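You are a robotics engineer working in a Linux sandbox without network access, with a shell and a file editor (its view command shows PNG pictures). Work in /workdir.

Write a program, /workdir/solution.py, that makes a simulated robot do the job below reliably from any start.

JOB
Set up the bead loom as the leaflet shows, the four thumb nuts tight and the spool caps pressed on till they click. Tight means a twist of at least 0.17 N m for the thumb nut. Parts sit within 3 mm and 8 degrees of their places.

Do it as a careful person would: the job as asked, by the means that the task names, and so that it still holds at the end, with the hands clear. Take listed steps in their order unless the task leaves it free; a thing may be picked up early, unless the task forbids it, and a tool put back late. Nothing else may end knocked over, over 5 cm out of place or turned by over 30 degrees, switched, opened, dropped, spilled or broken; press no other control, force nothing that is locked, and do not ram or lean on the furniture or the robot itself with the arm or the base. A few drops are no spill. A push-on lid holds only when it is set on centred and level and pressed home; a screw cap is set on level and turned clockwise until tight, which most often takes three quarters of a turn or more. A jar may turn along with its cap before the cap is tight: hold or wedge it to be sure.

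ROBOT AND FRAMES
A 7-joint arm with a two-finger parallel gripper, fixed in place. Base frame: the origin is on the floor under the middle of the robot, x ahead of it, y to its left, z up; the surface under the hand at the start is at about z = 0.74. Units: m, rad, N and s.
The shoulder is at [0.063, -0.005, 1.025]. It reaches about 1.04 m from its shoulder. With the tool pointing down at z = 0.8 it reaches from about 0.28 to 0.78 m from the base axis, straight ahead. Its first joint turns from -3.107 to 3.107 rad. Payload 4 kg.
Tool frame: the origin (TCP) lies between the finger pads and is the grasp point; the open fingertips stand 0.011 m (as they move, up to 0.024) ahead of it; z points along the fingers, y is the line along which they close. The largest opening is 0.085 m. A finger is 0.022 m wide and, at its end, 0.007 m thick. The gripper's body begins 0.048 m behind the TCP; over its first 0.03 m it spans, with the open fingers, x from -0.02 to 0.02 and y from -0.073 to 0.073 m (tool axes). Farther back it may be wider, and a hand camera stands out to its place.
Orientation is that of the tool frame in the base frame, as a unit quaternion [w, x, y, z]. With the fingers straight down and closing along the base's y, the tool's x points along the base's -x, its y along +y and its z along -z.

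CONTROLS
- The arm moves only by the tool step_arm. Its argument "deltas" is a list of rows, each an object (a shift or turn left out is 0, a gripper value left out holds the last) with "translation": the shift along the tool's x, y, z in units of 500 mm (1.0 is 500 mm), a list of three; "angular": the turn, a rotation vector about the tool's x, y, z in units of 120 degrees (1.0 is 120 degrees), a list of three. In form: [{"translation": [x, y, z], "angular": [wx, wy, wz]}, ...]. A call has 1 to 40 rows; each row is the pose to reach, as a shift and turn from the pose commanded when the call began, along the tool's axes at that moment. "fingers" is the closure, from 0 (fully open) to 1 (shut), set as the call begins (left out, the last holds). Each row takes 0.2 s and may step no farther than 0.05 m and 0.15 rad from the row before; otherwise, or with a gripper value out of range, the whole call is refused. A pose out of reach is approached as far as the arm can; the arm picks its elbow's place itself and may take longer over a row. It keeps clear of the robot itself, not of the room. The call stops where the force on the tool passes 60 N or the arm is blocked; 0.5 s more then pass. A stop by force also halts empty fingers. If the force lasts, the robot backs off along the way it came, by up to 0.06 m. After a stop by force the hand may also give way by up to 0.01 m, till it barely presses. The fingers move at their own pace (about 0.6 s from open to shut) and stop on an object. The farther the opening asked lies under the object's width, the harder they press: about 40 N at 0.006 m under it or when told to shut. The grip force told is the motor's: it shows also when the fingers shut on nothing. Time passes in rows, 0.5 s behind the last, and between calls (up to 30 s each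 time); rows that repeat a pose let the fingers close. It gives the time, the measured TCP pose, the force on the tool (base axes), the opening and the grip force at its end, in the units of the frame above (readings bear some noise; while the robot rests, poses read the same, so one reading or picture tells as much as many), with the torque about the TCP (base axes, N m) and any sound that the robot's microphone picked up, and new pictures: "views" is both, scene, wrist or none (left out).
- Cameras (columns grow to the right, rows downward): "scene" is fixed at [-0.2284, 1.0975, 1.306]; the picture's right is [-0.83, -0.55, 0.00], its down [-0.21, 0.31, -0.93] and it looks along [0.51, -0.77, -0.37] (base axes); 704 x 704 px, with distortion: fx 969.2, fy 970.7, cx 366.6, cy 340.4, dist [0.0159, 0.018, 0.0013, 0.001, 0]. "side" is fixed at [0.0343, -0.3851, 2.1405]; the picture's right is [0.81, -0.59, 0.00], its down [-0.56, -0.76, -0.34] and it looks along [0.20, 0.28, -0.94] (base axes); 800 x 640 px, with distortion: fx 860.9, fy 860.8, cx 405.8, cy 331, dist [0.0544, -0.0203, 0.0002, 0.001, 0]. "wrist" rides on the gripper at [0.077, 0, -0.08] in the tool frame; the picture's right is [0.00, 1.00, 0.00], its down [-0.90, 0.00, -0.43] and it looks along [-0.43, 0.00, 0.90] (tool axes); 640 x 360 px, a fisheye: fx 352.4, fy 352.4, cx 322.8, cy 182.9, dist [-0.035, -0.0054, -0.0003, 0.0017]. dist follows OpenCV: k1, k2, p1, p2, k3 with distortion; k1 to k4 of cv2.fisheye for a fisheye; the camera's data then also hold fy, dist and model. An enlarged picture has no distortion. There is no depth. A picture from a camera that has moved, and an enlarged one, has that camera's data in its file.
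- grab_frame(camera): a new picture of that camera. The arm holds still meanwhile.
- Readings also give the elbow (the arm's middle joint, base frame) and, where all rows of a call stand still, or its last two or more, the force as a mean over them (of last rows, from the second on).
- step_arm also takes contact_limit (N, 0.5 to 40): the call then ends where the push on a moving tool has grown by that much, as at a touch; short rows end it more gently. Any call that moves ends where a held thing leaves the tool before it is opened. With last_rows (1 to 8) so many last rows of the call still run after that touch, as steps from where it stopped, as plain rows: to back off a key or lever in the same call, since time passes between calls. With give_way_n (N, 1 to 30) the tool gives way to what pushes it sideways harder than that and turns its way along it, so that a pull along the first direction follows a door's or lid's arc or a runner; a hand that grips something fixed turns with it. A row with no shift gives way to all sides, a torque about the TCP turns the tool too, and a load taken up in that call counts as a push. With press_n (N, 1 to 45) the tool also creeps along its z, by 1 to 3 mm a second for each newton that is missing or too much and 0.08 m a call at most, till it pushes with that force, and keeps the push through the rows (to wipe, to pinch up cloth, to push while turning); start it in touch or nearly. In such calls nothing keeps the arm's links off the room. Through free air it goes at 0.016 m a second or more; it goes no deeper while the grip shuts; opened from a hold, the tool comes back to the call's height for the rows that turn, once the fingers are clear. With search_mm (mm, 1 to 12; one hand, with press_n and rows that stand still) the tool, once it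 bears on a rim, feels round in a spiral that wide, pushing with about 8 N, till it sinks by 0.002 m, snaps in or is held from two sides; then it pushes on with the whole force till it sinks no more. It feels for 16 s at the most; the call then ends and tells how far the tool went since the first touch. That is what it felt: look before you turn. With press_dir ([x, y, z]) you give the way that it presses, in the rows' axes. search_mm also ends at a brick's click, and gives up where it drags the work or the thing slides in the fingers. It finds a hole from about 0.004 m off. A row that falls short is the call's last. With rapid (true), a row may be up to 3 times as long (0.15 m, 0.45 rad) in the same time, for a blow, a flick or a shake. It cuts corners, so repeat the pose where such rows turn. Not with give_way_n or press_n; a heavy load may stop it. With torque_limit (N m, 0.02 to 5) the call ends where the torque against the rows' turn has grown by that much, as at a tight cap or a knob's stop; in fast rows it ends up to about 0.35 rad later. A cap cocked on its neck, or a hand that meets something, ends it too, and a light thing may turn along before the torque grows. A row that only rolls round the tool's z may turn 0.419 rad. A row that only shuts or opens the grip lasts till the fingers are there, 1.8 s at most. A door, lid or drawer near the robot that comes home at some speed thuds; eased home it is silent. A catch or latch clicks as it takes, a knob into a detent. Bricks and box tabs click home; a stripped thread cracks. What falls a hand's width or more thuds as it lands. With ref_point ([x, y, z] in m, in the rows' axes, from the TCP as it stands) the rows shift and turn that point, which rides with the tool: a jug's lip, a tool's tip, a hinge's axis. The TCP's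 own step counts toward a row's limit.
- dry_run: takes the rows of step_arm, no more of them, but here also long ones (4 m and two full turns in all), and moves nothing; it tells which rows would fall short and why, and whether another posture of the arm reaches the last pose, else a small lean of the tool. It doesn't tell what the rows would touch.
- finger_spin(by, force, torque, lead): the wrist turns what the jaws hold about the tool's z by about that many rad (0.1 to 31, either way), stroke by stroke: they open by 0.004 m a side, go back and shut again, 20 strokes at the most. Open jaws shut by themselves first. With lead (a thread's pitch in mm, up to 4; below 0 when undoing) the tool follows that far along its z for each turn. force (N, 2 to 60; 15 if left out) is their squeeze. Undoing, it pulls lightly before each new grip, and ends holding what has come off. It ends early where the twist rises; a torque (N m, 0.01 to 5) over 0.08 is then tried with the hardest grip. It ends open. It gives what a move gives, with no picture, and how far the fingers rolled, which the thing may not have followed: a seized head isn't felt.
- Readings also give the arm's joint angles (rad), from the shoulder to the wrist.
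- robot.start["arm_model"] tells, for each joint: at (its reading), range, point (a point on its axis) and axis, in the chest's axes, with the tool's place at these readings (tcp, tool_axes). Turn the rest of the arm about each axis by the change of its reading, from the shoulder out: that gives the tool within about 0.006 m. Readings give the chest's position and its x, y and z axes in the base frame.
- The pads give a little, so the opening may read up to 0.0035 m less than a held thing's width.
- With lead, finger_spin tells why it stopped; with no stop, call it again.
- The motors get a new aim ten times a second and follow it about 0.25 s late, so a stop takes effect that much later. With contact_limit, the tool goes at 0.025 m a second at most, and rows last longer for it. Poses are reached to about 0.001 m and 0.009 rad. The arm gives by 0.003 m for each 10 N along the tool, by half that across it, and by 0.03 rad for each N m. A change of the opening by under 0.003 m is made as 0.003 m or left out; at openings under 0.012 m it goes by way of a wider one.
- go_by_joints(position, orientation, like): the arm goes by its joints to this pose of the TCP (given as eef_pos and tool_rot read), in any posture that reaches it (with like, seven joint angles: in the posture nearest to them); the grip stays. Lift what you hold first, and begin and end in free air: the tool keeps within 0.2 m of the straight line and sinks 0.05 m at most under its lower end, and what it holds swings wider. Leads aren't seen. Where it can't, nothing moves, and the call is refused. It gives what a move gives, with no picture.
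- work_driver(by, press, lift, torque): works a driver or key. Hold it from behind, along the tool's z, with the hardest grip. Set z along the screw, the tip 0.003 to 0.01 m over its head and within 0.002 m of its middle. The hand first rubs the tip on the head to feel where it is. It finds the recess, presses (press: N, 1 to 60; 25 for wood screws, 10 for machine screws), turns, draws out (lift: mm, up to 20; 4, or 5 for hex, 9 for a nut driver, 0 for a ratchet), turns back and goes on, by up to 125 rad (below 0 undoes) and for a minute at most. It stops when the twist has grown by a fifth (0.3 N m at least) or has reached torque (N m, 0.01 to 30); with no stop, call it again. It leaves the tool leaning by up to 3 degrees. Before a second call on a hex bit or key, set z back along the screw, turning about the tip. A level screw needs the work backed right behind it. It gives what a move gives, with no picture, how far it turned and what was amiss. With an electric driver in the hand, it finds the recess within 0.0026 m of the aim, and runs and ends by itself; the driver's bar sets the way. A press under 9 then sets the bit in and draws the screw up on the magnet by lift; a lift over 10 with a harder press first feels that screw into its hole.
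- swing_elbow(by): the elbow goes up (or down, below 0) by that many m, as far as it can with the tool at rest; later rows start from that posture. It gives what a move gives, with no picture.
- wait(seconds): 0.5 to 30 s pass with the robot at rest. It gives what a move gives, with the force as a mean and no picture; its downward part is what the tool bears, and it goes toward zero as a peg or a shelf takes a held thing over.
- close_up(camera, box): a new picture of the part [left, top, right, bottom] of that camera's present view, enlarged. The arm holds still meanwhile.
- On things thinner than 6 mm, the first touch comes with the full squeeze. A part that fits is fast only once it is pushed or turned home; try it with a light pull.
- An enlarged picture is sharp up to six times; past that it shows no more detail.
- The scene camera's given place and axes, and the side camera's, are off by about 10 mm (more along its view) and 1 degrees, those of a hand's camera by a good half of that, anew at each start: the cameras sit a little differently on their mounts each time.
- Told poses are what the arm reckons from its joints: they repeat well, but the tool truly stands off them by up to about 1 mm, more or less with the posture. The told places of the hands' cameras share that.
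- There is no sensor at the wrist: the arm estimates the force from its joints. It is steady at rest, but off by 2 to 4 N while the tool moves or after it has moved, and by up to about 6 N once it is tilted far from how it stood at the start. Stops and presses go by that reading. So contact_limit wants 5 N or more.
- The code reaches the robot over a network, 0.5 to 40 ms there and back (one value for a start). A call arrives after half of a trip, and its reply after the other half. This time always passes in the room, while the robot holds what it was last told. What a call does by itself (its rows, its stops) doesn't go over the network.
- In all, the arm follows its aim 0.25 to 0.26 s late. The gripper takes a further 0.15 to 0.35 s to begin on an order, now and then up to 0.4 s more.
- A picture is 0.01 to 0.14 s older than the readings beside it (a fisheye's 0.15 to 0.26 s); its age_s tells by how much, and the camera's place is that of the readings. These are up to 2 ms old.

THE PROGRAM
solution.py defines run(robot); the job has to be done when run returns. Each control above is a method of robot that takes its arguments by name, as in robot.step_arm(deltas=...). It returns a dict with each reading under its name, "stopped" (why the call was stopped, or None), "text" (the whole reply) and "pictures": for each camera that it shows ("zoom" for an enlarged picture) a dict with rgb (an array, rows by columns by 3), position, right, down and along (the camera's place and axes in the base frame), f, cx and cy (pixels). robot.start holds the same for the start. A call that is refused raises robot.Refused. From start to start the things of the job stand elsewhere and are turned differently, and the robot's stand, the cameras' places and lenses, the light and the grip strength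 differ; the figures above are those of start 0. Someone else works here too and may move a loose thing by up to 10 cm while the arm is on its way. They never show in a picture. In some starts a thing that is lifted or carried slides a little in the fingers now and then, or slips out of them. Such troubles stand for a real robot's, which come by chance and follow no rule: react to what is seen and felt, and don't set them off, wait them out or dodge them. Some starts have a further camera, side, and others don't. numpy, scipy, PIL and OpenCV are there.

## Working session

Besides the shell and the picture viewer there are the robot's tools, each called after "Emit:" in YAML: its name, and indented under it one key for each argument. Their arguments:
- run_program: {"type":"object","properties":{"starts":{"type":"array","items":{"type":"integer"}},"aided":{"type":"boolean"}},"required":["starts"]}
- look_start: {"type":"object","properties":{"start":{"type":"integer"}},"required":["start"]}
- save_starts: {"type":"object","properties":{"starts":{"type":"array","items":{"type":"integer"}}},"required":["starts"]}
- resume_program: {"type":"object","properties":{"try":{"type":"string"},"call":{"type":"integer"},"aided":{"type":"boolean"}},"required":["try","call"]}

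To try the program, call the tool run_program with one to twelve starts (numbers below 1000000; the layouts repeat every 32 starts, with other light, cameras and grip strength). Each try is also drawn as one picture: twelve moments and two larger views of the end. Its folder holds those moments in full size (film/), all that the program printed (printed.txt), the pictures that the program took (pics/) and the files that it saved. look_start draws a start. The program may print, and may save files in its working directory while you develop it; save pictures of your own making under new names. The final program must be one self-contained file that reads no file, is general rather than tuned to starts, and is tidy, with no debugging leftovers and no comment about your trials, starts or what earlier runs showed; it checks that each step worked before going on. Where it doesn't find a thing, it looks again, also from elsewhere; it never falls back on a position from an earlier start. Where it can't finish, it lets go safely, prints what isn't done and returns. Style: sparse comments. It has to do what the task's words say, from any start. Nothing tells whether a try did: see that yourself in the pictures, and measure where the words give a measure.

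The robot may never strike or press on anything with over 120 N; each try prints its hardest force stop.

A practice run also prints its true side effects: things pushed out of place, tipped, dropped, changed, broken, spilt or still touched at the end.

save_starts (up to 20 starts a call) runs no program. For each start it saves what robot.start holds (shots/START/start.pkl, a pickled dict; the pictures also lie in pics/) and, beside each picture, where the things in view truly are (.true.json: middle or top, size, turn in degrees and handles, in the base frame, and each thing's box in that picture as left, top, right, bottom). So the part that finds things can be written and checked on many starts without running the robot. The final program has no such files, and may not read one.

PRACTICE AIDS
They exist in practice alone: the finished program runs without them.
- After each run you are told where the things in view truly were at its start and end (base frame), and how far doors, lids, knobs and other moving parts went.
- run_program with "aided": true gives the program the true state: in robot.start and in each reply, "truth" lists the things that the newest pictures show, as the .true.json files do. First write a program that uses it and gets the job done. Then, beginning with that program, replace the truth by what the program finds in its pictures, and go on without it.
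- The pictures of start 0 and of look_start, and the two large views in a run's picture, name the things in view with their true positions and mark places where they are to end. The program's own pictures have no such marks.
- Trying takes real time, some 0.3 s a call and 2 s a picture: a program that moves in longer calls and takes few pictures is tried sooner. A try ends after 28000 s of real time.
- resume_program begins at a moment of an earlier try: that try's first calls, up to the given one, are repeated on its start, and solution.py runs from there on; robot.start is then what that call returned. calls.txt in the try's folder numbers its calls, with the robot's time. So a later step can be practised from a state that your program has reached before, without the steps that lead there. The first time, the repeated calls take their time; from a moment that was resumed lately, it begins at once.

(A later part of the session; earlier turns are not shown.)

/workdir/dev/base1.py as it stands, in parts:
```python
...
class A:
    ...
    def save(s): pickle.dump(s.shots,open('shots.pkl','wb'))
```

```bash
cd /workdir; cat src/40_arm.py src/50_space.py
```

```text
# ---------------------------------------------------------------- the arm

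ROW_SHIFT, ROW_TURN, ROW_ROLL = 0.046, 0.14, 0.4
FULL_OPENING = 0.085
TWIST_STEP, MOST_LEAD = 0.025, 35 * MM


def pointing(yaw, pitch=0.0):
    """The tool points down, its camera toward yaw; a positive pitch lifts the camera."""
    return turn(EZ * yaw) @ np.diag([1.0, -1.0, -1.0]) @ turn(EY * pitch)


class Kinematics:
    def __init__(self, start):
        model = start['arm_model']
        chest = frame(start['chest position'], np.array(start['chest axes'], float).T)
        self.zero = np.array(model['at'], float)
        self.limits = np.array(model['range'], float) + [0.008, -0.008]
        self.points = apply(chest, model['point'])
        self.axes = unit(np.array(model['axis'], float) @ chest[:3, :3].T)
        self.home = tool_pose(start)
        self.shoulder = np.r_[self.points[0, :2], self.points[1, 2]]
        self.upper, self.fore = norm(self.points[3] - self.points[1]), norm(self.points[5] - self.points[3])
        self.hand = norm(self.home[:3, 3] - self.points[5])

    def forward(self, joints):
        rot, shift, points, axes = np.eye(3), np.zeros(3), [], []
        for point, axis, change in zip(self.points, self.axes, joints - self.zero):
            points.append(rot @ point + shift)
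            axes.append(rot @ axis)
            rot = rot @ turn(axis * change)
            shift = points[-1] - rot @ point
        return frame(shift, rot) @ self.home, np.array(points), np.array(axes)

    def follow(self, joints, goal, rounds=3):
        """The joints after the least change that brings the tool to the goal, and what is left to go."""
        for _ in range(rounds):
            pose, points, axes = self.forward(joints)
            left = np.r_[goal[:3, 3] - pose[:3, 3], 0.3 * cv2.Rodrigues(goal[:3, :3] @ pose[:3, :3].T)[0][:, 0]]
            if norm(left) < 3e-4:
                break
            jacobian = np.c_[np.cross(axes, pose[:3, 3] - points), 0.3 * axes].T
            for _ in range(2):
                change = jacobian.T @ np.linalg.solve(jacobian @ jacobian.T + 1e-4 * np.eye(6), left)
                free = (joints + change > self.limits[:, 0]) & (joints + change < self.limits[:, 1])
                if free.all():
                    break
                jacobian = jacobian * free
            joints = np.clip(joints + change / max(1, np.abs(change).max() / 0.3), *self.limits.T)
        return joints, norm(left)

    def trace(self, joints, poses):
        """The joints at the end of a path, or None where the arm can't follow it."""
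        for pose in poses:
            joints, left = self.follow(joints, pose, 6)
            if left > 2e-3:
                return None
        return joints

    def postures(self, poses):
        """Rough joints with the elbow straight up, and how far (rad) they stay from their ends."""
        x, z = poses[..., :3, 0], poses[..., :3, 2]
        wrist = poses[..., :3, 3] - self.hand * z - self.shoulder
        azimuth, level = np.arctan2(wrist[..., 1], wrist[..., 0]), norm(wrist[..., :2])
        cosine = (norm(wrist) ** 2 - self.upper ** 2 - self.fore ** 2) / (2 * self.upper * self.fore)
        bend = np.arccos(np.clip(cosine, -1, 1))
        rise = np.arctan2(wrist[..., 2], level) - np.arctan2(self.upper * np.sin(bend), self.fore + self.upper * np.cos(bend))
        out = np.stack([np.cos(azimuth), np.sin(azimuth), 0 * azimuth], -1)
        fore = out * np.cos(rise)[..., None] + EZ * np.sin(rise)[..., None]
        left = np.cross(EZ, out)
        under = np.cross(left, fore)
        roll = np.arctan2((z * left).sum(-1), (z * under).sum(-1))
        flex = np.arccos(np.clip((z * fore).sum(-1), -1, 1))
        flipped = np.abs(roll) > 2.0
        roll, flex = np.where(flipped, wrap(roll + np.pi), roll), np.where(flipped, -flex, flex)
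        hinge = left * np.cos(roll)[..., None] - under * np.sin(roll)[..., None]
        spin = np.arctan2((x * hinge).sum(-1), (x * np.cross(z, hinge)).sum(-1))
        joints = np.stack([azimuth, np.pi / 2 - rise - bend, 0 * bend, bend, -roll, flex, spin], -1)
        room = np.minimum(joints - self.limits[:, 0], self.limits[:, 1] - joints) - 0.03
        room[..., 3] = np.minimum(3 * (self.limits[3, 1] - bend), 0.6 * (bend - 0.3))
        return joints, np.minimum(room.min(-1), 5 * (level - 0.17))

    def coordinates(self, pose):
        """Radius, azimuth, height, lean (two) and yaw: paths straight in these suit the arm."""
        off = pose[:2, 3] - self.shoulder[:2]
        azimuth = np.arctan2(off[1], off[0])
        rot = turn(-EZ * azimuth) @ pose[:3, :3]
        lean = swing(-EZ, rot[:, 2])
        x = lean.T @ rot[:, 0]
        return np.array([norm(off), azimuth, pose[2, 3], *turn_of(lean)[:2], np.arctan2(x[1], x[0])])

    def poses_at(self, stops):
        radius, azimuth, z, lean_x, lean_y, yaw = np.transpose(stops)
        about, leans = turns(EZ, azimuth), Rotation.from_rotvec(np.c_[lean_x, lean_y, 0 * z]).as_matrix()
        places = about[..., 0] * radius[:, None] + self.shoulder * [1, 1, 0] + z[:, None] * EZ
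        return frames(places, about @ leans @ turns(EZ, yaw) @ pointing(0))

    def paced(self, stops, share=1.0):
        """Coordinates along a chain of them, as far apart as that share of the longest row."""
        stops = resampled(stops, np.arange(len(stops)), 12 * (len(stops) - 1))
        poses = self.poses_at(stops)
        shifts = norm(np.diff(poses[:, :3, 3], axis=0))
        angles = np.sqrt((np.diff(poses[:, :3, :3], axis=0) ** 2).sum((1, 2)) / 2)
        times = np.r_[0, np.cumsum(np.maximum(shifts / ROW_SHIFT, angles / ROW_TURN) + 1e-9)]
        return resampled(stops, times, int(times[-1] / share) + 1)

    def rows_along(self, stops, share=1.0):
        return self.poses_at(self.paced(stops, share)[1:])


def tool_pose(reading):
    w, x, y, z = reading['tool_rot']
    return frame(reading['eef_pos'], Rotation.from_quat([x, y, z, w]).as_matrix())


def yaw_of(pose):
    return np.arctan2(pose[1, 0], pose[0, 0])


def row_of(shift, rot):
    return dict(translation=(np.asarray(shift) / 0.5).tolist(), angular=(np.asarray(rot) / (120 * DEG)).tolist())


def closure(opening):
    return float(np.clip(1 - opening / FULL_OPENING, 0, 1))


def straight(start, goal, step=ROW_SHIFT):
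    twist = twist_between(start, goal)
    count = max(1, int(np.ceil(max(norm(twist[:3]) / step, norm(twist[3:]) / ROW_TURN))))
    return [nudged(start, twist * k / count) for k in range(1, count + 1)]


class Arm:
    """Moves the tool and takes pictures. watch is called after each move. eye is the camera's true pose in the
    tool frame."""

    def __init__(self, robot, watch):
        self.robot, self.watch = robot, watch
        self.reading = robot.start
        self.kinematics = Kinematics(robot.start)
        self.aim = self.tool
        self.lens = robot.start['pictures']['wrist']
        self.mounts = [inv(self.tool) @ told_camera(self.lens)]
        self.fix = np.eye(4)
        self.still, self.clicks, self.lead = True, 0, 0.0

    @property
    def tool(self):
        return tool_pose(self.reading)

    @property
    def joints(self):
        return np.array(self.reading['joint angles'], float)

    @property
    def opening(self):
        return self.reading['opening']

    @property
    def force(self):
        return np.array(self.reading['contact_force'], float)

    @property
    def eye(self):
        mean = np.mean(self.mounts, 0)
        u, _, v = np.linalg.svd(mean[:3, :3])
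        return frame(mean[:3, 3], u @ v) @ self.fix

    def call(self, name, **arguments):
        self.reading = getattr(self.robot, name)(**arguments)
        self.aim, self.still = self.tool, False
        self.clicks += any(word in self.reading['text'] for word in ('click', 'snap'))
        self.watch()
        return self.reading

    def follow(self, poses, settle=0, **options):
        """Runs the tool through the poses. True if it got to the last one."""
        poses = list(poses) + [poses[-1]] * settle
        while poses:
            back = inv(self.aim)
            steps = [back @ pose for pose in poses[:40]]
            count = next((k for k, s in enumerate(steps) if np.trace(s[:3, :3]) < -0.7 or norm(s[:3, 3]) > 0.48), len(steps))
            reply = self.call('step_arm', deltas=[row_of(s[:3, 3], turn_of(s[:3, :3])) for s in steps[:count]], **options)
            left = twist_between(self.tool, poses[count - 1])
            if reply['stopped'] or norm(left[:3]) > 5 * MM or norm(left[3:]) > 0.035 or 'out of reach' in reply['text']:
                return False
            self.aim, poses = poses[count - 1], poses[count:]
        self.still = settle > 1
        return True

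    def line(self, goal, step=ROW_SHIFT, settle=0, **options):
        return self.follow(straight(self.aim, goal, step), settle, **options)

    def roll(self, by, sink=0.0, **options):
        """Rolls the tool quickly about its axis, clockwise as it looks. Tells how far it got."""
        count, start = int(abs(by) / ROW_ROLL) + 1, self.tool
        shares = np.arange(1, count + 1) / count
        self.call('step_arm', deltas=[row_of(share * sink * EZ, share * by * EZ) for share in shares], **options)
        return by / 2 + wrap(yaw_of(inv(start) @ self.tool) - by / 2)

    def twist(self, steps, push=None):
        """Rolls on in small steps, in free air or under a push, and gives the torque against each step."""
        rows = [row_of(0 * EZ, TWIST_STEP * EZ)]
        replies = [self.call('step_arm', deltas=rows) if push is None else self.bear(push, TWIST_STEP, 0.5) for _ in range(steps)]
        return [reply['wrist_torque'][2] for reply in replies]

    def bear(self, push, roll=0.0, gain=1.0):
        """One step toward feeling that force with the tool upright. The arm gives, so the aim has to lead it."""
        start = self.tool
        shift = gain * np.clip((self.force - push) * [0.13, 0.13, 0.27], -5, 5) * MM
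        shift[2] = max(shift[2], self.lead - MOST_LEAD)
        tilt, back = gain * turn_of(swing(start[:3, 2], -EZ)), start[:3, :3].T
        reply = self.call('step_arm', deltas=[row_of(back @ shift, back @ tilt + roll * EZ)])
        self.lead = 0.0 if reply['stopped'] else self.lead - shift[2] + (self.tool - start)[2, 3]
        return reply

    def bear_down(self, push, lowest, until_click=False):
        """Builds up that push. False if the tool sinks below that height instead."""
        clicks = self.clicks
        for _ in range(24):
            self.bear(push)
            if self.tool[2, 3] < lowest:
                return False
            if self.force[2] > push[2] - 2.5 or self.lead > MOST_LEAD - MM or (until_click and self.clicks > clicks):
                break
        return True

    def ease_off(self, idle):
        top = self.tool[2, 3] + 8 * MM
        for _ in range(24):
            self.bear(idle - 20 * EZ)
            if self.tool[2, 3] > top:
                break
        self.rest()
        self.lead = 0.0

    def unwind(self, goal):
        """Goes to the goal by the joints, so that the arm stands with its elbow up."""
        x, y, z, w = Rotation.from_matrix(goal[:3, :3]).as_quat()
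        like = np.clip(self.kinematics.postures(goal)[0], *self.kinematics.limits.T)
        try:
            self.call('go_by_joints', position=goal[:3, 3].tolist(), orientation=[w, x, y, z], like=like.tolist())
        except self.robot.Refused:
            self.call('swing_elbow', by=0.3)

    def ends(self, goal):
        """The coordinates of here and of the goal, such that the last joint stays within its range between them."""
        ends = [self.kinematics.coordinates(pose) for pose in (self.aim, goal)]
        for end, spin in zip(ends, (self.joints[6], self.kinematics.postures(goal)[0][6])):
            end[5] = spin + wrap(end[5] - spin)
        return ends

    def rest(self):
        if not self.still:
            self.follow([self.aim], 2)
        self.aim = self.tool

    def place_exactly(self, goal, within=0.3 * MM):
        for _ in range(3):
            self.rest()
            left = twist_between(self.tool, goal)
            if (norm(left[:3]) < within and norm(left[3:]) < 0.007) or not self.line(goal, 0.02, settle=2):
                return

    def set_opening(self, opening):
        self.follow([self.aim], 2, fingers=closure(opening))

    def pixels_of(self, points, tool=None):
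        """Where points fall in the hand camera's fisheye picture."""
        local = apply(inv((self.tool if tool is None else tool) @ self.eye), points)
        theta = np.arctan2(norm(local[..., :2]), local[..., 2])
        bent = theta * (1 + sum(k * theta ** (2 * n + 2) for n, k in enumerate(self.lens['dist'][:4])))
        return unit(local[..., :2]) * (self.lens['f'] * bent)[..., None] + [self.lens['cx'], self.lens['cy']]

    def look(self, points, load=()):
        """An enlarged picture that holds the points, as far as they are in view."""
        self.rest()
        size = np.array(self.lens['rgb'].shape[1::-1])
        pixels = np.clip(self.pixels_of(points), 0, size)
        half = np.minimum(np.maximum(np.ptp(pixels, axis=0) / 2, 45), size / 2)
        middle = np.clip((pixels.min(0) + pixels.max(0)) / 2, half, size - half)
        box = np.clip(np.r_[middle - half, middle + half], 0, np.tile(size, 2))
        return self.close_up(box.round().tolist(), load)

    def close_up(self, box, load=()):
        picture = self.robot.close_up(camera='wrist', box=box)['pictures']['zoom']
        view = View(picture, self)
        view.hand, view.load = hand_shape(self.opening), list(load)
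        if len(self.mounts) < 16:
            self.mounts.append(inv(self.tool) @ view.told)
        return view

    def viewpoint(self, target, distance, yaw, slant):
        """The tool pose from which the camera, on the yaw side, sees the target that far off the vertical."""
        sight = self.eye[:3, :3] @ unit(np.array([0, -0.12, 1.0]))
        rot = pointing(yaw, np.arctan2(-sight[0], sight[2]) - slant)
        return frame(target - rot @ (sight * distance + self.eye[:3, 3]), rot)


# ---------------------------------------------------------------- room for the hand

LEVELS = np.r_[0:14, 14:60:2, 60:124:4, 124:340:12] * MM


def hand_points(opening):
    """Points of the hand and wrist in the tool frame, each with the room that it needs."""
    gap, tip = opening / 2 / MM, finger_tip(opening) / MM
    knuckle = 64 + 0.24 * gap
    halves = [((-11, -5.5, 0, 5.5, 11), (gap, gap + 7), tip - np.array([0, 5, 11, 18, 26]), [1.2]),
              ((-7.5, 0, 7.5), [gap + 13.5], tip - np.array([6, 12, 20, 30]), [1.2]),
              ((-14, 0, 14), (gap + 6, gap + 19), (tip - 37, tip - 48), [3]),
              ((-14, 0, 14), (gap + 26, gap + 33), (tip - 42, tip - 55), [3]),
              ((-19, 19), (6, gap / 2 + 11, gap + 16), (tip - 42, tip - 55), [3]),
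              ((-11, 11), (knuckle - 14, knuckle), (tip - 60, tip - 75, -72, -94), [5]),
              ((-20, 20), (7, 24, 42), (-48, -65, -82, -100), [6]),
              ((69.5, 81.5, 93.5), [12], (-86, -101, -116), [7]),
              ((40, 55), [10], (-110, -125), [8]),
              ((-54, -38), (5, 16), (-83, -101, -119), [7]),
              ((55, 76), (11, 28, 44), (-141, -165), [9])]
    points = np.array([point for half in halves for point in itertools.product(*half)], float)
    rings = [(r * np.cos(a), r * np.sin(a), z, 12) for a in np.arange(8) * np.pi / 4
             for r, z in zip([37] * 6 + [50] * 2, (-102, -125, -150, -180, -215, -250, -285, -330))]
    return np.vstack([points, points * [1, -1, 1, 1], rings]) * MM


class Space:
    """For each height, how far each cell lies from the nearest thing that stands higher. In a hollow space the
    room under raised things counts as free."""

    def __init__(self, scene, without=None, hollow=False):
        heights = np.maximum(scene.floor, scene.clutter)
        roofs, sinks = np.zeros(CELLS, np.float32), np.full(CELLS, -1, np.float32)
        for shape, pose in scene.solids(without=without):
            for hull in shape.hulls:
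                points = apply(pose, hull) - TABLE * EZ
                aloft = hollow and points[:, 2].min() > 45 * MM
                stamp(roofs if aloft else heights, points, points[:, 2].max())
                if aloft:
                    stamp(sinks, points, 9 * MM - points[:, 2].min())
        if scene.leaflet is not None:
            board, normal = apply(scene.leaflet, LEAFLET_SHAPE.hulls[0]), scene.leaflet[:3, 0]
            cells = np.moveaxis(np.indices(CELLS), 0, -1) * CELL + CORNER
            slope = ((cells - scene.leaflet[:2, 3]) @ normal[:2] + 4 * MM) / -normal[2]
            top = board[:, 2].max() - TABLE + 10 * MM
            stamp(heights, np.vstack([board, board + 0.15 * normal]), np.minimum(slope + 2 * MM, top))
        self.gaps = np.zeros((len(LEVELS), *CELLS), np.uint8)
        for gaps, level in zip(self.gaps, LEVELS):
            free = (heights <= level + 0.2 * MM) & ((roofs <= level) | (level < -sinks))
            gaps[:] = np.minimum(cv2.distanceTransform(np.uint8(free), cv2.DIST_L2, 5), 63) * 4

    def gap(self, points):
        level = np.searchsorted(LEVELS, points[..., 2] - TABLE, 'right') - 1
        return self.gaps[(level.clip(0), *cells_of(points))] * (level >= 0) * (CELL / 4)

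    def room(self, tools, points, under=0.0):
        """For each tool pose, the least room to spare beside the points, were they that much lower."""
        rooms, lowered = np.zeros(len(tools)), tools[:, :3, 3] - np.reshape(under, (-1, 1)) * EZ
        for some in np.array_split(np.arange(len(tools)), len(tools) // 100 + 1):
            places = points[:, :3] @ tools[some, :3, :3].swapaxes(1, 2) + lowered[some, None]
            places[..., 2] -= points[:, 3]
            rooms[some] = (self.gap(places) - points[:, 3]).min(1)
        return rooms
```

```bash
cd /workdir; cat src/55_plan.py
```

```text
# ---------------------------------------------------------------- choosing grasps, places and ways

def seat_at(x, y, z, rot=None):
    return frame(np.array([x, y, z]) * MM, rot)


class Grip:
    """Two opposite sides of a part: the axis between them, their distance, and where (mm) the pads can bear."""

    def __init__(self, axis, width, x=(0, 0), y=(0, 0), z=(0, 0)):
        self.axis, self.width = axis, width * MM
        flat = sum(low < high for low, high in (x, y, z)) > 1
        self.points = np.array(list(itertools.product(*(spread(*ends, 3 if flat else 1) for ends in (x, y, z))))) * MM


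class Handling:
    """How a kind is held and fitted. The first grip is the one for fitting, with the fingertips at tip (mm) in
    the part's frame. travel is the way from the mouth to the seat; the last proud mm of it take screwing or
    pressing. rests tells, for the sides that it can rest on, how many moves it then still needs; it falls onto
    such a side from a lean of up to settles degrees. alike holds the turns that leave it the same."""

    def __init__(self, seats, travel, grips, tip, rests, settles, alike, approach=-EZ, alongs=(0,), leans=(0,), proud=0):
        self.seats, self.travel, self.proud, self.grips, self.rests = seats, travel * MM, proud * MM, grips, rests
        self.width, self.settles, self.alike = grips[0].width, settles * DEG, alike
        self.variants = list(itertools.product(alongs, (0, 2), leans))
        rot = np.array([np.cross(EY, approach), EY, approach]).T
        self.grasp = frame(np.array(tip) * MM - finger_tip(self.width) * approach, rot)


ROUND = spins(np.arange(0, 360, 5) * DEG)
EITHER_END = np.vstack([ROUND, ROUND @ frame(rot=turn(EX * np.pi))])
ENDS_APART = [(-EZ, 0), (EX, 1), (-EX, 1), (EY, 1), (-EY, 1), (EZ, 2)]
CHEEK_TOP = SLOT_FLOOR + 60


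def spool_handling(pin):
    return Handling([seat_at(*pin, BED_TOP + 16)], PIN_TOP - BED_TOP,
                    [Grip(EY, 26.5, z=(-15, 15)), Grip(EZ, 32, (-9, 9), (-9, 9))], (0, 0, -2),
                    ENDS_APART[:5] + [(EZ, 0)], 14, EITHER_END)


def tin_handling(well):
    return Handling([seat_at(*well, WELL_FLOOR + 11)], BED_TOP - WELL_FLOOR,
                    [Grip(EY, 38.2, z=(-10, 10)), Grip(EZ, 22, (-12, 12), (-12, 12))], (0, 0, -3), ENDS_APART, 20, ROUND)


# In the leaflet's order.
HANDLING = {
    CHEEK: Handling([seat_at(x + 10 * np.sign(x), y, CHEEK_TOP - 30, turn(EZ * np.pi * (x < 0))) for x, y in RODS],
                    ROD_TOP - SLOT_FLOOR,
                    [Grip(EY, 16, x=(-24, 24), z=(-28, 28)), Grip(EX, 52, y=(-7.5, 7.5), z=(-28, 28)),
                     Grip(EZ, 60, (-24, 6), (-7.5, 7.5))], (-4, 0, 8), ENDS_APART, 0, spins([0.0]),
                    alongs=(0, -12, 10), leans=(0, -6, 6, -12, 12)),
    ROLLER: Handling([seat_at(x, 0, CHEEK_TOP - 12, turn(EY * -90 * DEG) @ turn(EX * 90 * DEG)) for x in (-137, 137)], 16,
                     [Grip(EY, 22, z=(-20, 20))], (-6, 0, 0), [(side, 0) for side in (EX, -EX, EY, -EY)], 0, EITHER_END, -EX,
                     alongs=(0, -10, 10)),
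    BRIDGE: Handling([seat_at(x, 0, CHEEK_TOP + 6, turn(EZ * 90 * DEG)) for x in (-115, 115)], ROD_TOP - CHEEK_TOP,
                     [Grip(EY, 18, x=(-42, 42), z=(-6, 6)), Grip(EZ, 16, (-24, 24), (-3, 3), (2, 2))], (0, 0, -3),
                     ENDS_APART[:3] + [(EY, 2), (-EY, 2), (EZ, 2)], 0, spins([0, np.pi]), alongs=(0, -10, 10)),
    NUT: Handling([seat_at(*rod, CHEEK_TOP + 20) for rod in RODS], ROD_TOP - CHEEK_TOP - 12,
                  [Grip(EY, 25.8, z=(-1, 7)), Grip(EZ, 16, (-6, 6), (-6, 6))], (0, 0, -1.8), ENDS_APART, 18, ROUND, proud=5.7),
    BLACK_SPOOL: spool_handling(PINS[0]),
    WHITE_SPOOL: spool_handling(PINS[1]),
    CAP: Handling([seat_at(*pin, BED_TOP + 40.5) for pin in PINS], PIN_TOP - BED_TOP - 33.5,
                  [Grip(EY, 16, z=(-7, 4)), Grip(EZ, 14, (-4.5, 4.5), (-4.5, 4.5))], (0, 0, -3.5), ENDS_APART, 20, ROUND, proud=1.6),
    TEAL_TIN: tin_handling(WELLS[0]),
    RED_TIN: tin_handling(WELLS[1])}

CLEARANCES = np.array([12, 8, 5]) * MM
RELEASE, YAW_STEP, SHOVE_REACH = 8 * MM, 0.1, 70 * MM
CARRY_HEIGHT, FLIGHT_HEIGHT, SAFE_HEIGHT = 30 * MM, 80 * MM, 180 * MM


class Grasp:
    """pose is the part's pose, and hold the tool's pose in that frame. A direct grasp serves for fitting the part."""

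    def __init__(self, pose, hold, width, opening, worth, direct=False):
        self.pose, self.hold, self.width, self.opening, self.worth, self.direct = pose, hold, width, opening, worth, direct


def way_out(tools):
    """Upward, but square to the line along which the fingers close."""
    closing = tools[..., :3, 1]
    return unit(EZ - closing * closing[..., 2:])


def raised(tools, ways):
    return frames(tools[:, :3, 3] + ways, tools[:, :3, :3])


def lean_of(tools):
    return np.arccos(np.clip(-tools[..., 2, 2], -1, 1))


class Planner:
    def __init__(self, kinematics, scene, random, without=None):
        self.kinematics, self.scene, self.random = kinematics, scene, random
        self.space = Space(scene, without)

    def ease(self, tools, rise):
        """How well (0 to 1) the arm reaches the poses and the air above them; below 0 where it doesn't."""
        room = np.minimum(*(self.kinematics.postures(poses)[1] for poses in (tools, raised(tools, rise * EZ))))
        return np.minimum(room - 0.03, 0.3) / 0.3

    def access(self, tools, width):
        """The worth of closing the fingers at each pose (-inf where there's no room), and the opening to come with."""
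        worth, openings = np.full(len(tools), -np.inf), np.zeros(len(tools))
        ease = self.ease(tools, 0.07)
        free = np.flatnonzero(ease > 0)
        free = free[self.space.room(tools[free], hand_points(width)) > 0]
        for clearance in CLEARANCES:
            points = hand_points(width + clearance)
            room = np.min([self.space.room(raised(tools[free], rise * way_out(tools[free])), points) for rise in (0, 0.015, 0.04)], 0)
            value = np.where(room > 0, np.minimum(room, 4 * MM) / (3 * MM) + clearance / (5 * MM) + ease[free], -np.inf)
            openings[free[value > worth[free]]] = width + clearance
            worth[free] = np.maximum(worth[free], value)
        return worth - (lean_of(tools) / (50 * DEG)) ** 2, openings

    def seating(self, kind, seats, hold):
        """The best of the seats for a part that is held so: worth, seat, and the part's pose in the bed's frame."""
        handling, best = HANDLING[kind], (-np.inf, None, None)
        for seat in seats:
            poses = seat @ handling.alike
            tools = self.scene.bed @ poses @ hold
            leans = lean_of(tools)
            poses, tools = (array[leans < min(leans.min() + 2 * DEG, 30 * DEG)] for array in (poses, tools))
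            if len(tools):
                room = self.space.room(tools, hand_points(handling.width + RELEASE))
                ease = self.ease(tools, handling.travel + 0.02)
                joints = self.kinematics.postures(tools)[0]
                worth = np.minimum(room, 10 * MM) / (5 * MM) + ease - 0.15 * np.abs(joints[:, 6])
                worth[(room < -MM) | (ease < 0)] = -np.inf
                if worth.max() > best[0]:
                    best = worth.max(), seat, poses[worth.argmax()]
        return best

    def fitting_grasp(self, thing, seats):
        """A grasp with which the part can go straight to one of the seats, or None."""
        handling, best = HANDLING[thing.kind], None
        poses = thing.pose @ handling.alike
        for side, (along, back, lean) in itertools.product((0, np.pi), handling.variants):
            hold = handling.grasp @ frame(np.array([along, 0, -back]) * MM, turn(EY * lean * DEG) @ turn(EZ * side))
            tools = poses @ hold
            worth, openings = self.access(tools, handling.width)
            worth += self.seating(thing.kind, seats, hold)[0] - 0.05 * abs(along) - 0.4 * back - 0.08 * abs(lean)
            worth -= 0.15 * np.abs(self.kinematics.postures(tools)[0][:, 6]) + 3 * np.abs(tools[:, 2, 1])
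            worth[lean_of(tools) > 45 * DEG] = -np.inf
            k = np.argmax(worth + 0.05 * self.random.random(len(worth)))
            if worth[k] > (best.worth if best else -np.inf):
                best = Grasp(poses[k], hold, handling.width, openings[k], worth[k], True)
        return best

    def holds(self, thing, grip, count):
        """Random ways to take the part by that grip: the part's poses, the tool's in them, and how well they hold."""
        random, axis = self.random, thing.pose[:3, 2]
        yaws = random.uniform(0, 2 * np.pi, count) * thing.kind.turned
        if thing.kind.turned and abs(axis[2]) < 0.99:
            yaws[::2] = np.arctan2(thing.pose[2, 1], thing.pose[2, 0])
        poses = thing.pose @ spins(yaws)
        closing, down = grip.axis * random.choice([-1, 1], (count, 1)), -poses[:, 2, :3]
        down = unit(down - closing * dot(down, closing)[:, None])
        lean = random.uniform(-62, 62, (count, 1)) * DEG
        z = down * np.cos(lean) + np.cross(closing, down) * np.sin(lean)
        x = np.cross(closing, z)
        tips = random.choice(grip.points, count) + (x * random.uniform(-9, 9, (count, 1)) + z * random.uniform(0, 14, (count, 1))) * MM
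        depth = dot(tips, z)[:, None] - z @ grip.points.T
        inside = np.minimum(11 * MM - np.abs(x @ grip.points.T - dot(tips, x)[:, None]), np.minimum(depth, 37 * MM - depth))
        bearing = np.clip(inside / (4 * MM), 0, 1).sum(1)
        sunk, aside = (dot(tips, axis)[:, None] - axis @ thing.shape.rims.T for axis in (z, x))
        in_palm = (sunk > np.where(np.abs(aside) < 25 * MM, 38 * MM, 95 * MM)).any(1)
        keep = (bearing > 2.5) & (np.abs(dot(closing, poses[:, 2, :3])) < 0.6) & ~in_palm
        holds = frames(tips - finger_tip(grip.width) * z, np.stack([x, closing, z], -1))
        worth = 2.5 * np.minimum(bearing, 8) / 8 - norm(tips - 8 * MM * z) / 0.04 - 3 * np.abs(dot(closing, poses[:, 2, :3]))
        return poses[keep], holds[keep], worth[keep]

    def landings(self, thing, holds, width):
        """For each hold, the best way to set the part down: worth, pitch, the TCP's height and the moves left."""
        handling, hand = HANDLING[thing.kind], hand_points(width)
        best = np.tile([-np.inf, 0, 0, 0], (len(holds), 1))
        for (side, moves), share in itertools.product(handling.rests, (0, 0.5, 1)):
            down = side @ holds[:, :3, :3]
            upright = np.arctan2(-down[:, 0], down[:, 2])
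            pitch = upright - np.sign(upright) * np.minimum(np.abs(upright), share * handling.settles)
            fits = np.flatnonzero((np.abs(down[:, 1]) < 0.04) & (pitch > -46 * DEG) & (pitch < 60 * DEG))
            pitch = pitch[fits]
            down = np.stack([-np.sin(pitch), 0 * pitch, np.cos(pitch)], -1)
            inward = (holds[fits, :3, :3] @ down[..., None])[..., 0]
            part = (inward @ thing.shape.rims.T).max(1) - dot(inward, holds[fits, :3, 3])
            drop = np.maximum((down @ hand[:, :3].T + hand[:, 3]).max(1) + 0.3 * MM - part, 0)
            worth = -12 * moves - drop / (1.5 * MM) - 1.5 * share ** 2 - (pitch / (50 * DEG)) ** 2
            tall = (thing.shape.rims @ side).max() > 20 * MM
            better = (worth > best[fits, 0]) & (drop < (1 * MM if tall else 5 * MM))
            best[fits[better]] = np.stack([worth, pitch, part + drop, moves + 0 * pitch], -1)[better]
        return best

    def spots(self, thing, hold, width, pitch, height, moves):
        """Tool poses, the best first, for setting the part down in a free place."""
        random, count, scene = self.random, 6000, self.scene
        radius, azimuth = random.uniform(0.36, 0.7, count), random.uniform(-75, 75, count) * DEG
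        places = np.stack([radius * np.cos(azimuth), radius * np.sin(azimuth), 0 * radius], -1)
        floors = scene.floor[cells_of(places[:, None] + (thing.shape.radius + 12 * MM) * ROUND[::6, :3, 0])]
        places[:, 2] = TABLE + floors.max(1)
        free = self.space.gap(places + 1.5 * MM * EZ) - thing.shape.radius
        keep = (np.ptp(floors, axis=1) == 0) & (free > 10 * MM) & (places[:, 0] > scene.front + 0.1) & (np.abs(places[:, 1]) < 0.6)
        places, free = np.repeat(places[keep][:600], 4, 0), np.repeat(free[keep][:600], 4)
        rots = turns(EZ, random.uniform(0, 2 * np.pi, len(places))) @ pointing(0, pitch)
        tools = frames(places - (rots @ inv(hold)[:3, 3]) * [1, 1, 0] + (height + 0.2 * MM) * EZ, rots)
        room, ease = self.space.room(tools, hand_points(width + RELEASE)), self.ease(tools, 0.07)
        worth = np.minimum(free, 0.05) / 0.015 + np.minimum(room, 0.02) / 0.01 + 2 * ease - norm(places - thing.place) / 0.25
        worth += np.minimum(places[:, 0] - scene.front, 0.2) / 0.05
        top = (rots @ hold[2, :3]) * [1, 1, 0] * (moves == 1)
        after = frames(places + 0.04 * EZ, turns(EZ, np.arctan2(-top[:, 1], -top[:, 0])) @ pointing(0, 45 * DEG * (moves == 1)))
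        worth += 2 * self.ease(after, 0.07) + np.minimum(self.space.room(after, hand_points(width + RELEASE)), 0.01) / 0.005
        worth[(room < 2 * MM) | (ease < 0)] = -np.inf
        return [tools[k] for k in np.argsort(-worth)[:12] if np.isfinite(worth[k])]

    def moving_grasp(self, thing):
        """A grasp with which the part can be set down elsewhere, as near to upright as it can get, or None."""
        options = []
        for grip in 6 * HANDLING[thing.kind].grips:
            poses, holds, worth = self.holds(thing, grip, 2000)
            landings = self.landings(thing, holds, grip.width)
            access, openings = self.access(poses @ holds, grip.width)
            worth += access + landings[:, 0]
            options += [(Grasp(poses[k], holds[k], grip.width, openings[k], worth[k]), landings[k, 1:])
                        for k in np.argsort(-worth)[:2] if np.isfinite(worth[k])]
        options.sort(key=lambda option: -option[0].worth)
        return next((grasp for grasp, landing in options if self.spots(thing, grasp.hold, grasp.width, *landing)), None)

    def touches(self, thing, count):
        """Random starts for pushing a part from beside it with the shut fingertips, or for dragging it by its top,
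        and for each the step that ends the touch."""
        random, rims = self.random, apply(thing.pose, thing.shape.rims) - thing.place * [1, 1, 0]
        column = thing.place + np.arange(0, 0.07, MM)[:, None] * EZ
        top = column[thing.shape.holds(apply(inv(thing.pose), column), MM), 2].max(initial=thing.place[2])
        extents = np.where(np.abs(ROUND[:, :3, 1] @ rims.T) < 7 * MM, ROUND[:, :3, 0] @ rims.T, 0).max(1, keepdims=True)
        which, drags = random.integers(len(ROUND), size=count), random.random((count, 1)) < 0.4
        sides, rots = ROUND[which, :3, 0], turns(EZ, random.uniform(0, 2 * np.pi, count)) @ pointing(0)
        rots = rots @ turns(EY, random.uniform(-45, 65, count) * DEG) @ turns(EX, random.normal(0, 5 * DEG, count))
        beside = sides * (extents[which] + random.uniform(2, 16, (count, 1)) * MM) + (rims[:, 2].min() + random.uniform(3, 8, (count, 1)) * MM) * EZ
        upon = sides * random.uniform(0, 4 * MM, (count, 1)) + (top - 3 * MM) * EZ
        toes = finger_tip(0.0) * rots[..., 2] - 11 * MM * np.clip(8 * rots[:, 2:, 0], -1, 1) * rots[..., 0]
        starts = frames(thing.place * [1, 1, 0] + np.where(drags, upon, beside) - toes, rots)
        return starts, np.where(drags, 6 * MM * EZ, 2 * MM * sides)

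    def shove(self, thing):
        """The start, way and last step of the touch that best brings the part to open ground, or None.
        The hand comes and goes along its own axis."""
        scene, random, points = self.scene, self.random, hand_points(0.0)
        around, alone = Space(scene, hollow=True), Space(scene, thing, hollow=True)

        def passing(free, near, shifts, offs):
            """Those of the starts from which, after the shift, the hand can draw back."""
            for space, back in ((near, 0), (near, 0.3), (near, 0.6), (self.space, 1)):
                tools = raised(starts[free], (shifts + offs - back * SHOVE_REACH * starts[:, :3, 2])[free])
                free = free[(space.room(tools, points) > 0.5 * MM) & (self.ease(tools, 0.05 * back) > 0)]
            return free

        starts, offs = self.touches(thing, 30000)
        some = passing(np.arange(len(starts)), around, 0, offs)
        some = random.choice(some, 5000) if len(some) else some
        starts, offs = starts[some], offs[some]
        drags = offs[:, 2] > 0
        heads = np.where(drags, random.uniform(0, 2 * np.pi, len(some)), np.arctan2(-offs[:, 1], -offs[:, 0]) + random.normal(0, 0.25, len(some)))
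        ways = np.c_[np.cos(heads), np.sin(heads), 0 * heads] * random.uniform(0.015, 0.09, (len(some), 1))
        moves = ways - 6 * MM * unit(ways) * ~drags[:, None]
        free = np.flatnonzero(thing.place[0] + moves[:, 0] > min(scene.front + 0.08, thing.place[0]))
        for share in (1, 0, 0.25, 0.5, 0.75):
            free = free[alone.room(raised(starts[free], share * ways[free]), points) > 0.5 * MM]
        free = passing(passing(free, alone, ways, offs), alone, ways / 2, offs)
        worth = self.relief(thing, moves[free], alone) - (lean_of(starts[free]) / (45 * DEG)) ** 2 - drags[free]
        return max(zip(starts[free], ways[free], offs[free], worth + 2 * random.random(len(free))), key=lambda option: option[3], default=None)

    def relief(self, thing, moves, alone):
        """How much better off the part would be after each of the moves."""
        rims, ends = apply(thing.pose, thing.shape.rims[:60]), thing.place + moves
        rims[:, 2] = np.maximum(rims[:, 2], rims[:, 2].min() + 3 * MM)
        blocked = np.mean([alone.gap(rims + share * moves[:, None]) == 0 for share in (0.2, 0.4, 0.6, 0.8, 1)], (0, 2))
        room = np.minimum(self.space.gap(rims + moves[:, None]), 0.02).mean(1) + np.minimum(self.space.gap(ends + 0.04 * EZ), 0.05) / 3
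        reach = np.minimum(ends[:, 0] - self.scene.front, 0.15) - np.abs(norm(ends[:, :2]) - 0.55)
        return room / 0.005 + reach / 0.03 + norm(moves) / 0.03 - 30 * blocked

    def uprights(self, place, opening):
        """Tool poses all round, straight down at a place, and which of them have room."""
        yaws = np.arctan2(place[1], place[0]) + YAW_STEP * np.arange(24, -25, -1)
        tools = frames(np.tile(place, (len(yaws), 1)), turns(EZ, yaws) @ pointing(0))
        return tools, (self.space.room(tools, hand_points(opening)) > MM) & (self.ease(tools, 0.03) > 0)

    def vantages(self, arm, target, earlier, points):
        """Tool poses, the best first, from which the camera sees the target from a new side."""
        random, count = self.random, 5000
        azimuth = np.arctan2(target[1], target[0])
        leans = random.normal(size=(count, 3)) * [6, 4, 0] - EY * random.uniform(0, 45, (count, 1)) * (random.random((count, 1)) < 0.5)
        rots = turn(EZ * azimuth) @ turns(leans * DEG, np.ones(count)) @ turns(EZ, random.uniform(-np.pi, np.pi, count)) @ pointing(0)
        local = unit(np.stack([random.uniform(-0.55, 0.55, count), random.uniform(-0.3, 0, count), np.ones(count)], -1))
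        sights, distance = (rots @ arm.eye[:3, :3] @ local[..., None])[..., 0], random.uniform(0.17, 0.36, count)
        eyes = target - sights * distance[:, None]
        tools = frames(eyes - rots @ arm.eye[:3, 3], rots)
        joints, ease = self.kinematics.postures(tools)[0], self.ease(tools, 0.01)
        rows = np.maximum(norm(tools[:, :3, 3] - arm.tool[:3, 3]) / ROW_SHIFT, np.abs(joints - arm.joints)[:, 4:].max(1) / ROW_TURN)
        cost = 0.2 * rows + distance / 0.025 - ease + 3 * np.abs(np.arccos(-sights[:, 2]) - 30 * DEG)
        keep = (ease > 0.1) & (sights[:, 2] < -0.6)
        for view in earlier:
            keep &= sights @ unit(target - view.pose[:3, 3]) < np.cos(38 * DEG)
        order = np.flatnonzero(keep)[np.argsort(cost[keep])]
        for k in order[self.space.room(tools[order], points, 0.02) > 0.015]:
            yield tools[k], eyes[k]

    def skim(self, stops, points, height):
        """For each stop, how low the tool may be if the points are to keep that height and clear everything."""
        poses = self.kinematics.poses_at(stops)
        ends = poses[[0, -1]]
        off = np.array([norm((poses - end)[:, :2, 3]) + 0.1 * norm((poses - end)[:, :3, 0]) for end in ends])
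        needed = np.minimum(np.min(self.space.room(ends, points)[:, None] - 2 * MM + 0.3 * off, 0), 0.012)
        under = np.minimum(0.5 * off.min(0), 0.018)
        bottoms = stops[:, 2] + (points[:, :3] @ poses[:, 2, :3].T).min(0)
        rise = np.minimum(np.min(bottoms[[0, -1], None] + 0.6 * off, 0), TABLE + height) - bottoms
        blocked = self.space.room(poses, points, under - rise) < needed
        for step in 0.16 / 2 ** np.arange(6):
            rise[blocked] += step * (self.space.room(poses[blocked], points, (under - rise - step)[blocked]) < needed[blocked])
        return stops[:, 2] + rise + 5 * MM * blocked

    def way(self, first, last, radius, points, height, load):
        """The cost and the stops of a way that swings round at that radius. A load stays low and away from the
        table's edge, so that it doesn't get lost should it slip."""
        vias = [first + share * (last - first) for share in (0.12, 0.88)]
        stops = self.kinematics.paced([first, *(np.r_[radius or via[0], via[1:]] for via in vias), last], 0.35)
        least = np.maximum(self.skim(stops, points, height), stops[:, 2] * (load is None))
        order = np.arange(len(stops))
        stops[:, 2] = (least - 0.02 * np.abs(order[:, None] - order)).max(1)
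        stops = self.kinematics.paced([first, *stops, last], 0.35)
        if load is None:
            return len(stops), stops
        x, _, z = (self.kinematics.poses_at(stops) @ load.pose)[:, :3, 3].T
        return np.sum(0.05 + np.exp((self.scene.front - x) / (z - TABLE + 0.02))), stops

    def route(self, arm, goal, points, load):
        """Rows that bring the tool to the goal clear of everything, or None."""
        first, last = arm.ends(goal)
        for height in (CARRY_HEIGHT if load else FLIGHT_HEIGHT, SAFE_HEIGHT):
            ways = [self.way(first, last, radius, points, height, load) for radius in (None, 0.42, 0.5, 0.58, 0.66)]
            for _, stops in sorted(ways, key=lambda way: way[0]):
                rows = self.kinematics.rows_along(stops, 0.5 if load else 1.0)
                if self.kinematics.trace(arm.joints, rows) is not None:
                    return rows
        return None
```

View /workdir/runs/047_start127/film/09_1598s.png

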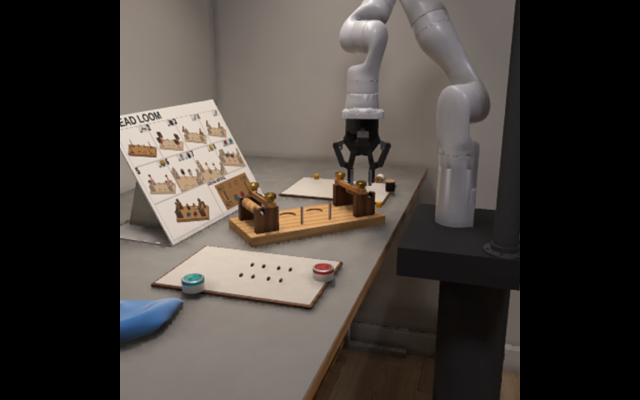

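```bash
cd /workdir; grep -l "leant" runs/*/log.txt; grep -c "leant" runs/*/log.txt | grep -v ":0"; ls runs/047_start127 | grep -v "^o\|^state" ; ls runs/047_start127/state12*; ls shots/31 shots/31/pics; grep -n "def find_clutter" -A42 src/35_scene.py; grep -n "^CELL\|CORNER" src/*.py | head
```

```text
runs/047_start127/log.txt
runs/047_start127/log.txt:27
calls.txt
film
film.png
log.txt
pics
printed.txt
solution.py
runs/047_start127/state1204.pkl
runs/047_start127/state1234.pkl
shots/31:
pics
start.pkl

shots/31/pics:
000_scene.json
000_scene.png
000_scene.true.json
000_side.json
000_side.png
000_side.true.json
000_wrist.json
000_wrist.png
000_wrist.true.json
263:    def find_clutter(self, views):
264-        """Heights for the cloth and for whatever else the models don't explain."""
265-        self.read(views, self.things)
266-        cloth = ndimage.binary_opening(self.colour_map(views, 6, COLOURS.index('cloth')) > 0.1, iterations=2)
267-        self.cloth = np.minimum(0.5 * CELL * ndimage.distance_transform_edt(ndimage.binary_closing(cloth, iterations=3)), 35 * MM)
268-        odd = ndimage.binary_opening(self.colour_map(views, 10, 0) < -0.3, np.ones((2, 2))) & (self.cloth == 0)
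269-        self.clutter = np.maximum(self.cloth, odd * (self.floor + 6 * MM))
270-
271-    def bearing(self):
272-        """The heights that parts rest on."""
273-        heights = self.floor.copy()
274-        stamp(heights, apply(self.bed, BED_SHAPE.hulls[0]), BED_TOP * MM)
275-        return heights
276-
277-    def colour_merit(self, patches, rots, places, views):
278-        """For many poses, the area (m^2) of the patches whose colours the pictures bear out."""
279-        points = patches[:, :3] @ rots.swapaxes(1, 2) + places[:, None]
280-        colours, merit = patches[:, 7].astype(int), np.zeros(len(rots))
281-        for view in views:
282-            facing = (unit(view.pose[:3, 3] - places)[:, None] @ rots)[:, 0] @ patches[:, 3:6].T
283-            which, patch = np.nonzero(facing > 0)
284-            pixels = view.project(points[which, patch])
285-            u, v = np.clip(pixels + 0.5, 0, view.size - 1).astype(np.intp).T
286-            evidence = self.evidence[view.ground[v, u], view.bins[v, u], colours[patch]] * view.inside(pixels)
287-            merit += np.bincount(which, evidence * facing[which, patch] * patches[patch, 6], len(rots))
288-        return merit / len(views)
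289-
290-    def best_pose(self, shape, rots, places, views, bearing):
291-        if bearing is not None:
292-            rims = shape.rims @ rots.swapaxes(1, 2) + places[:, None] * [1, 1, 0]
293-            places[:, 2] = TABLE + (bearing[cells_of(rims)] - rims[..., 2]).max(1)
294-        merits = self.colour_merit(shape.patches, rots, places, views)
295-        return merits.max(), frame(places[merits.argmax()], rots[merits.argmax()])
296-
297-    def guesses(self, kind, near, views):
298-        """For each attitude, the best pose by colour: level, and also leaning where the ground is uneven."""
299-        shape, bearing = kind.shape, self.bearing()
300-        shifts = np.array([(x, y, 0) for x in (-5, 0, 5) for y in (-5, 0, 5)]) * MM
301-        for attitude in kind.attitudes:
302-            yaws = [0] if kind.turned and abs(attitude[2, 2]) > 0.99 else np.arange(0, np.pi, 15 * DEG)
303-            rots = np.repeat([turn(EZ * yaw) @ attitude for yaw in yaws], len(shifts), 0)
304-            merit, pose = self.best_pose(shape, rots, near + np.tile(shifts, (len(yaws), 1)), views, bearing)
305-            for lean in (0, min(14 * DEG, 5 * MM / shape.radius)):
src/35_scene.py:6:CELL, CORNER, CELLS = 2 * MM, np.array([0.1, -0.8]), (500, 800)
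src/35_scene.py:43:    cells = np.rint((points[..., :2] - CORNER) / CELL).astype(np.intp)
src/35_scene.py:49:    corners = cv2.convexHull(np.rint((points[:, 1::-1] - CORNER[::-1]) / CELL * 16).astype(np.int32))
src/35_scene.py:59:        sums += cv2.warpPerspective(cv2.merge([image_of(view) * seen, seen]), view.plane(CORNER, TABLE + z * MM),
src/35_scene.py:84:        found.append((frame([*(CORNER + CELL * np.array([row, column])), TABLE], turn(EZ * yaws[row, column])), match.max()))
src/35_scene.py:171:            view.ground = cv2.warpPerspective(self.grounds, view.plane(CORNER, TABLE + 4 * MM), tuple(view.size), flags=cv2.INTER_NEAREST)
src/35_scene.py:190:        self.front = CORNER[0] + row * CELL
src/35_scene.py:234:        light[:int((self.front + 0.15 - CORNER[0]) / CELL)] = 0
src/50_space.py:45:            cells = np.moveaxis(np.indices(CELLS), 0, -1) * CELL + CORNER
```

```bash
cd /workdir; ls runs/047_start127/pics | head -5; ls runs/047_start127/pics | wc -l; ls runs/047_start127/pics | tail -3; python3 - <<'E'
import json,glob
for f in sorted(glob.glob('runs/047_start127/pics/000_*.json')):
    d=json.load(open(f)); print(f,{k:d[k] for k in d if k in('position','along')})
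E
python3 - <<'E'
from PIL import Image
import glob
fs=sorted(glob.glob('/workdir/runs/047_start127/pics/000_*.png')) or sorted(glob.glob('/workdir/shots/31/pics/*.png'))
ims=[Image.open(f).convert('RGB') for f in fs if 'wrist' not in f]
W=sum(i.width for i in ims);H=max(i.height for i in ims)
o=Image.new('RGB',(W,H));x=0
for i in ims:o.paste(i,(x,0));x+=i.width
o.save('/tmp/v.png');print(fs,o.size)
E
```

```text
000_scene.json
000_scene.png
000_side.json
000_side.png
000_wrist.json
750
907_zoom.png
909_zoom.json
909_zoom.png
runs/047_start127/pics/000_scene.json {'position': [0.0071, 1.3245, 1.1814], 'along': [0.2609, -0.9283, -0.265]}
runs/047_start127/pics/000_side.json {'position': [0.1343, 0.2598, 1.8173], 'along': [0.149, -0.0169, -0.9887]}
runs/047_start127/pics/000_wrist.json {'position': [0.3765, 0.0382, 1.1299], 'along': [0.4313, -0.0012, -0.9023]}
['/workdir/runs/047_start127/pics/000_scene.png', '/workdir/runs/047_start127/pics/000_side.png', '/workdir/runs/047_start127/pics/000_wrist.png'] (1504, 704)
```

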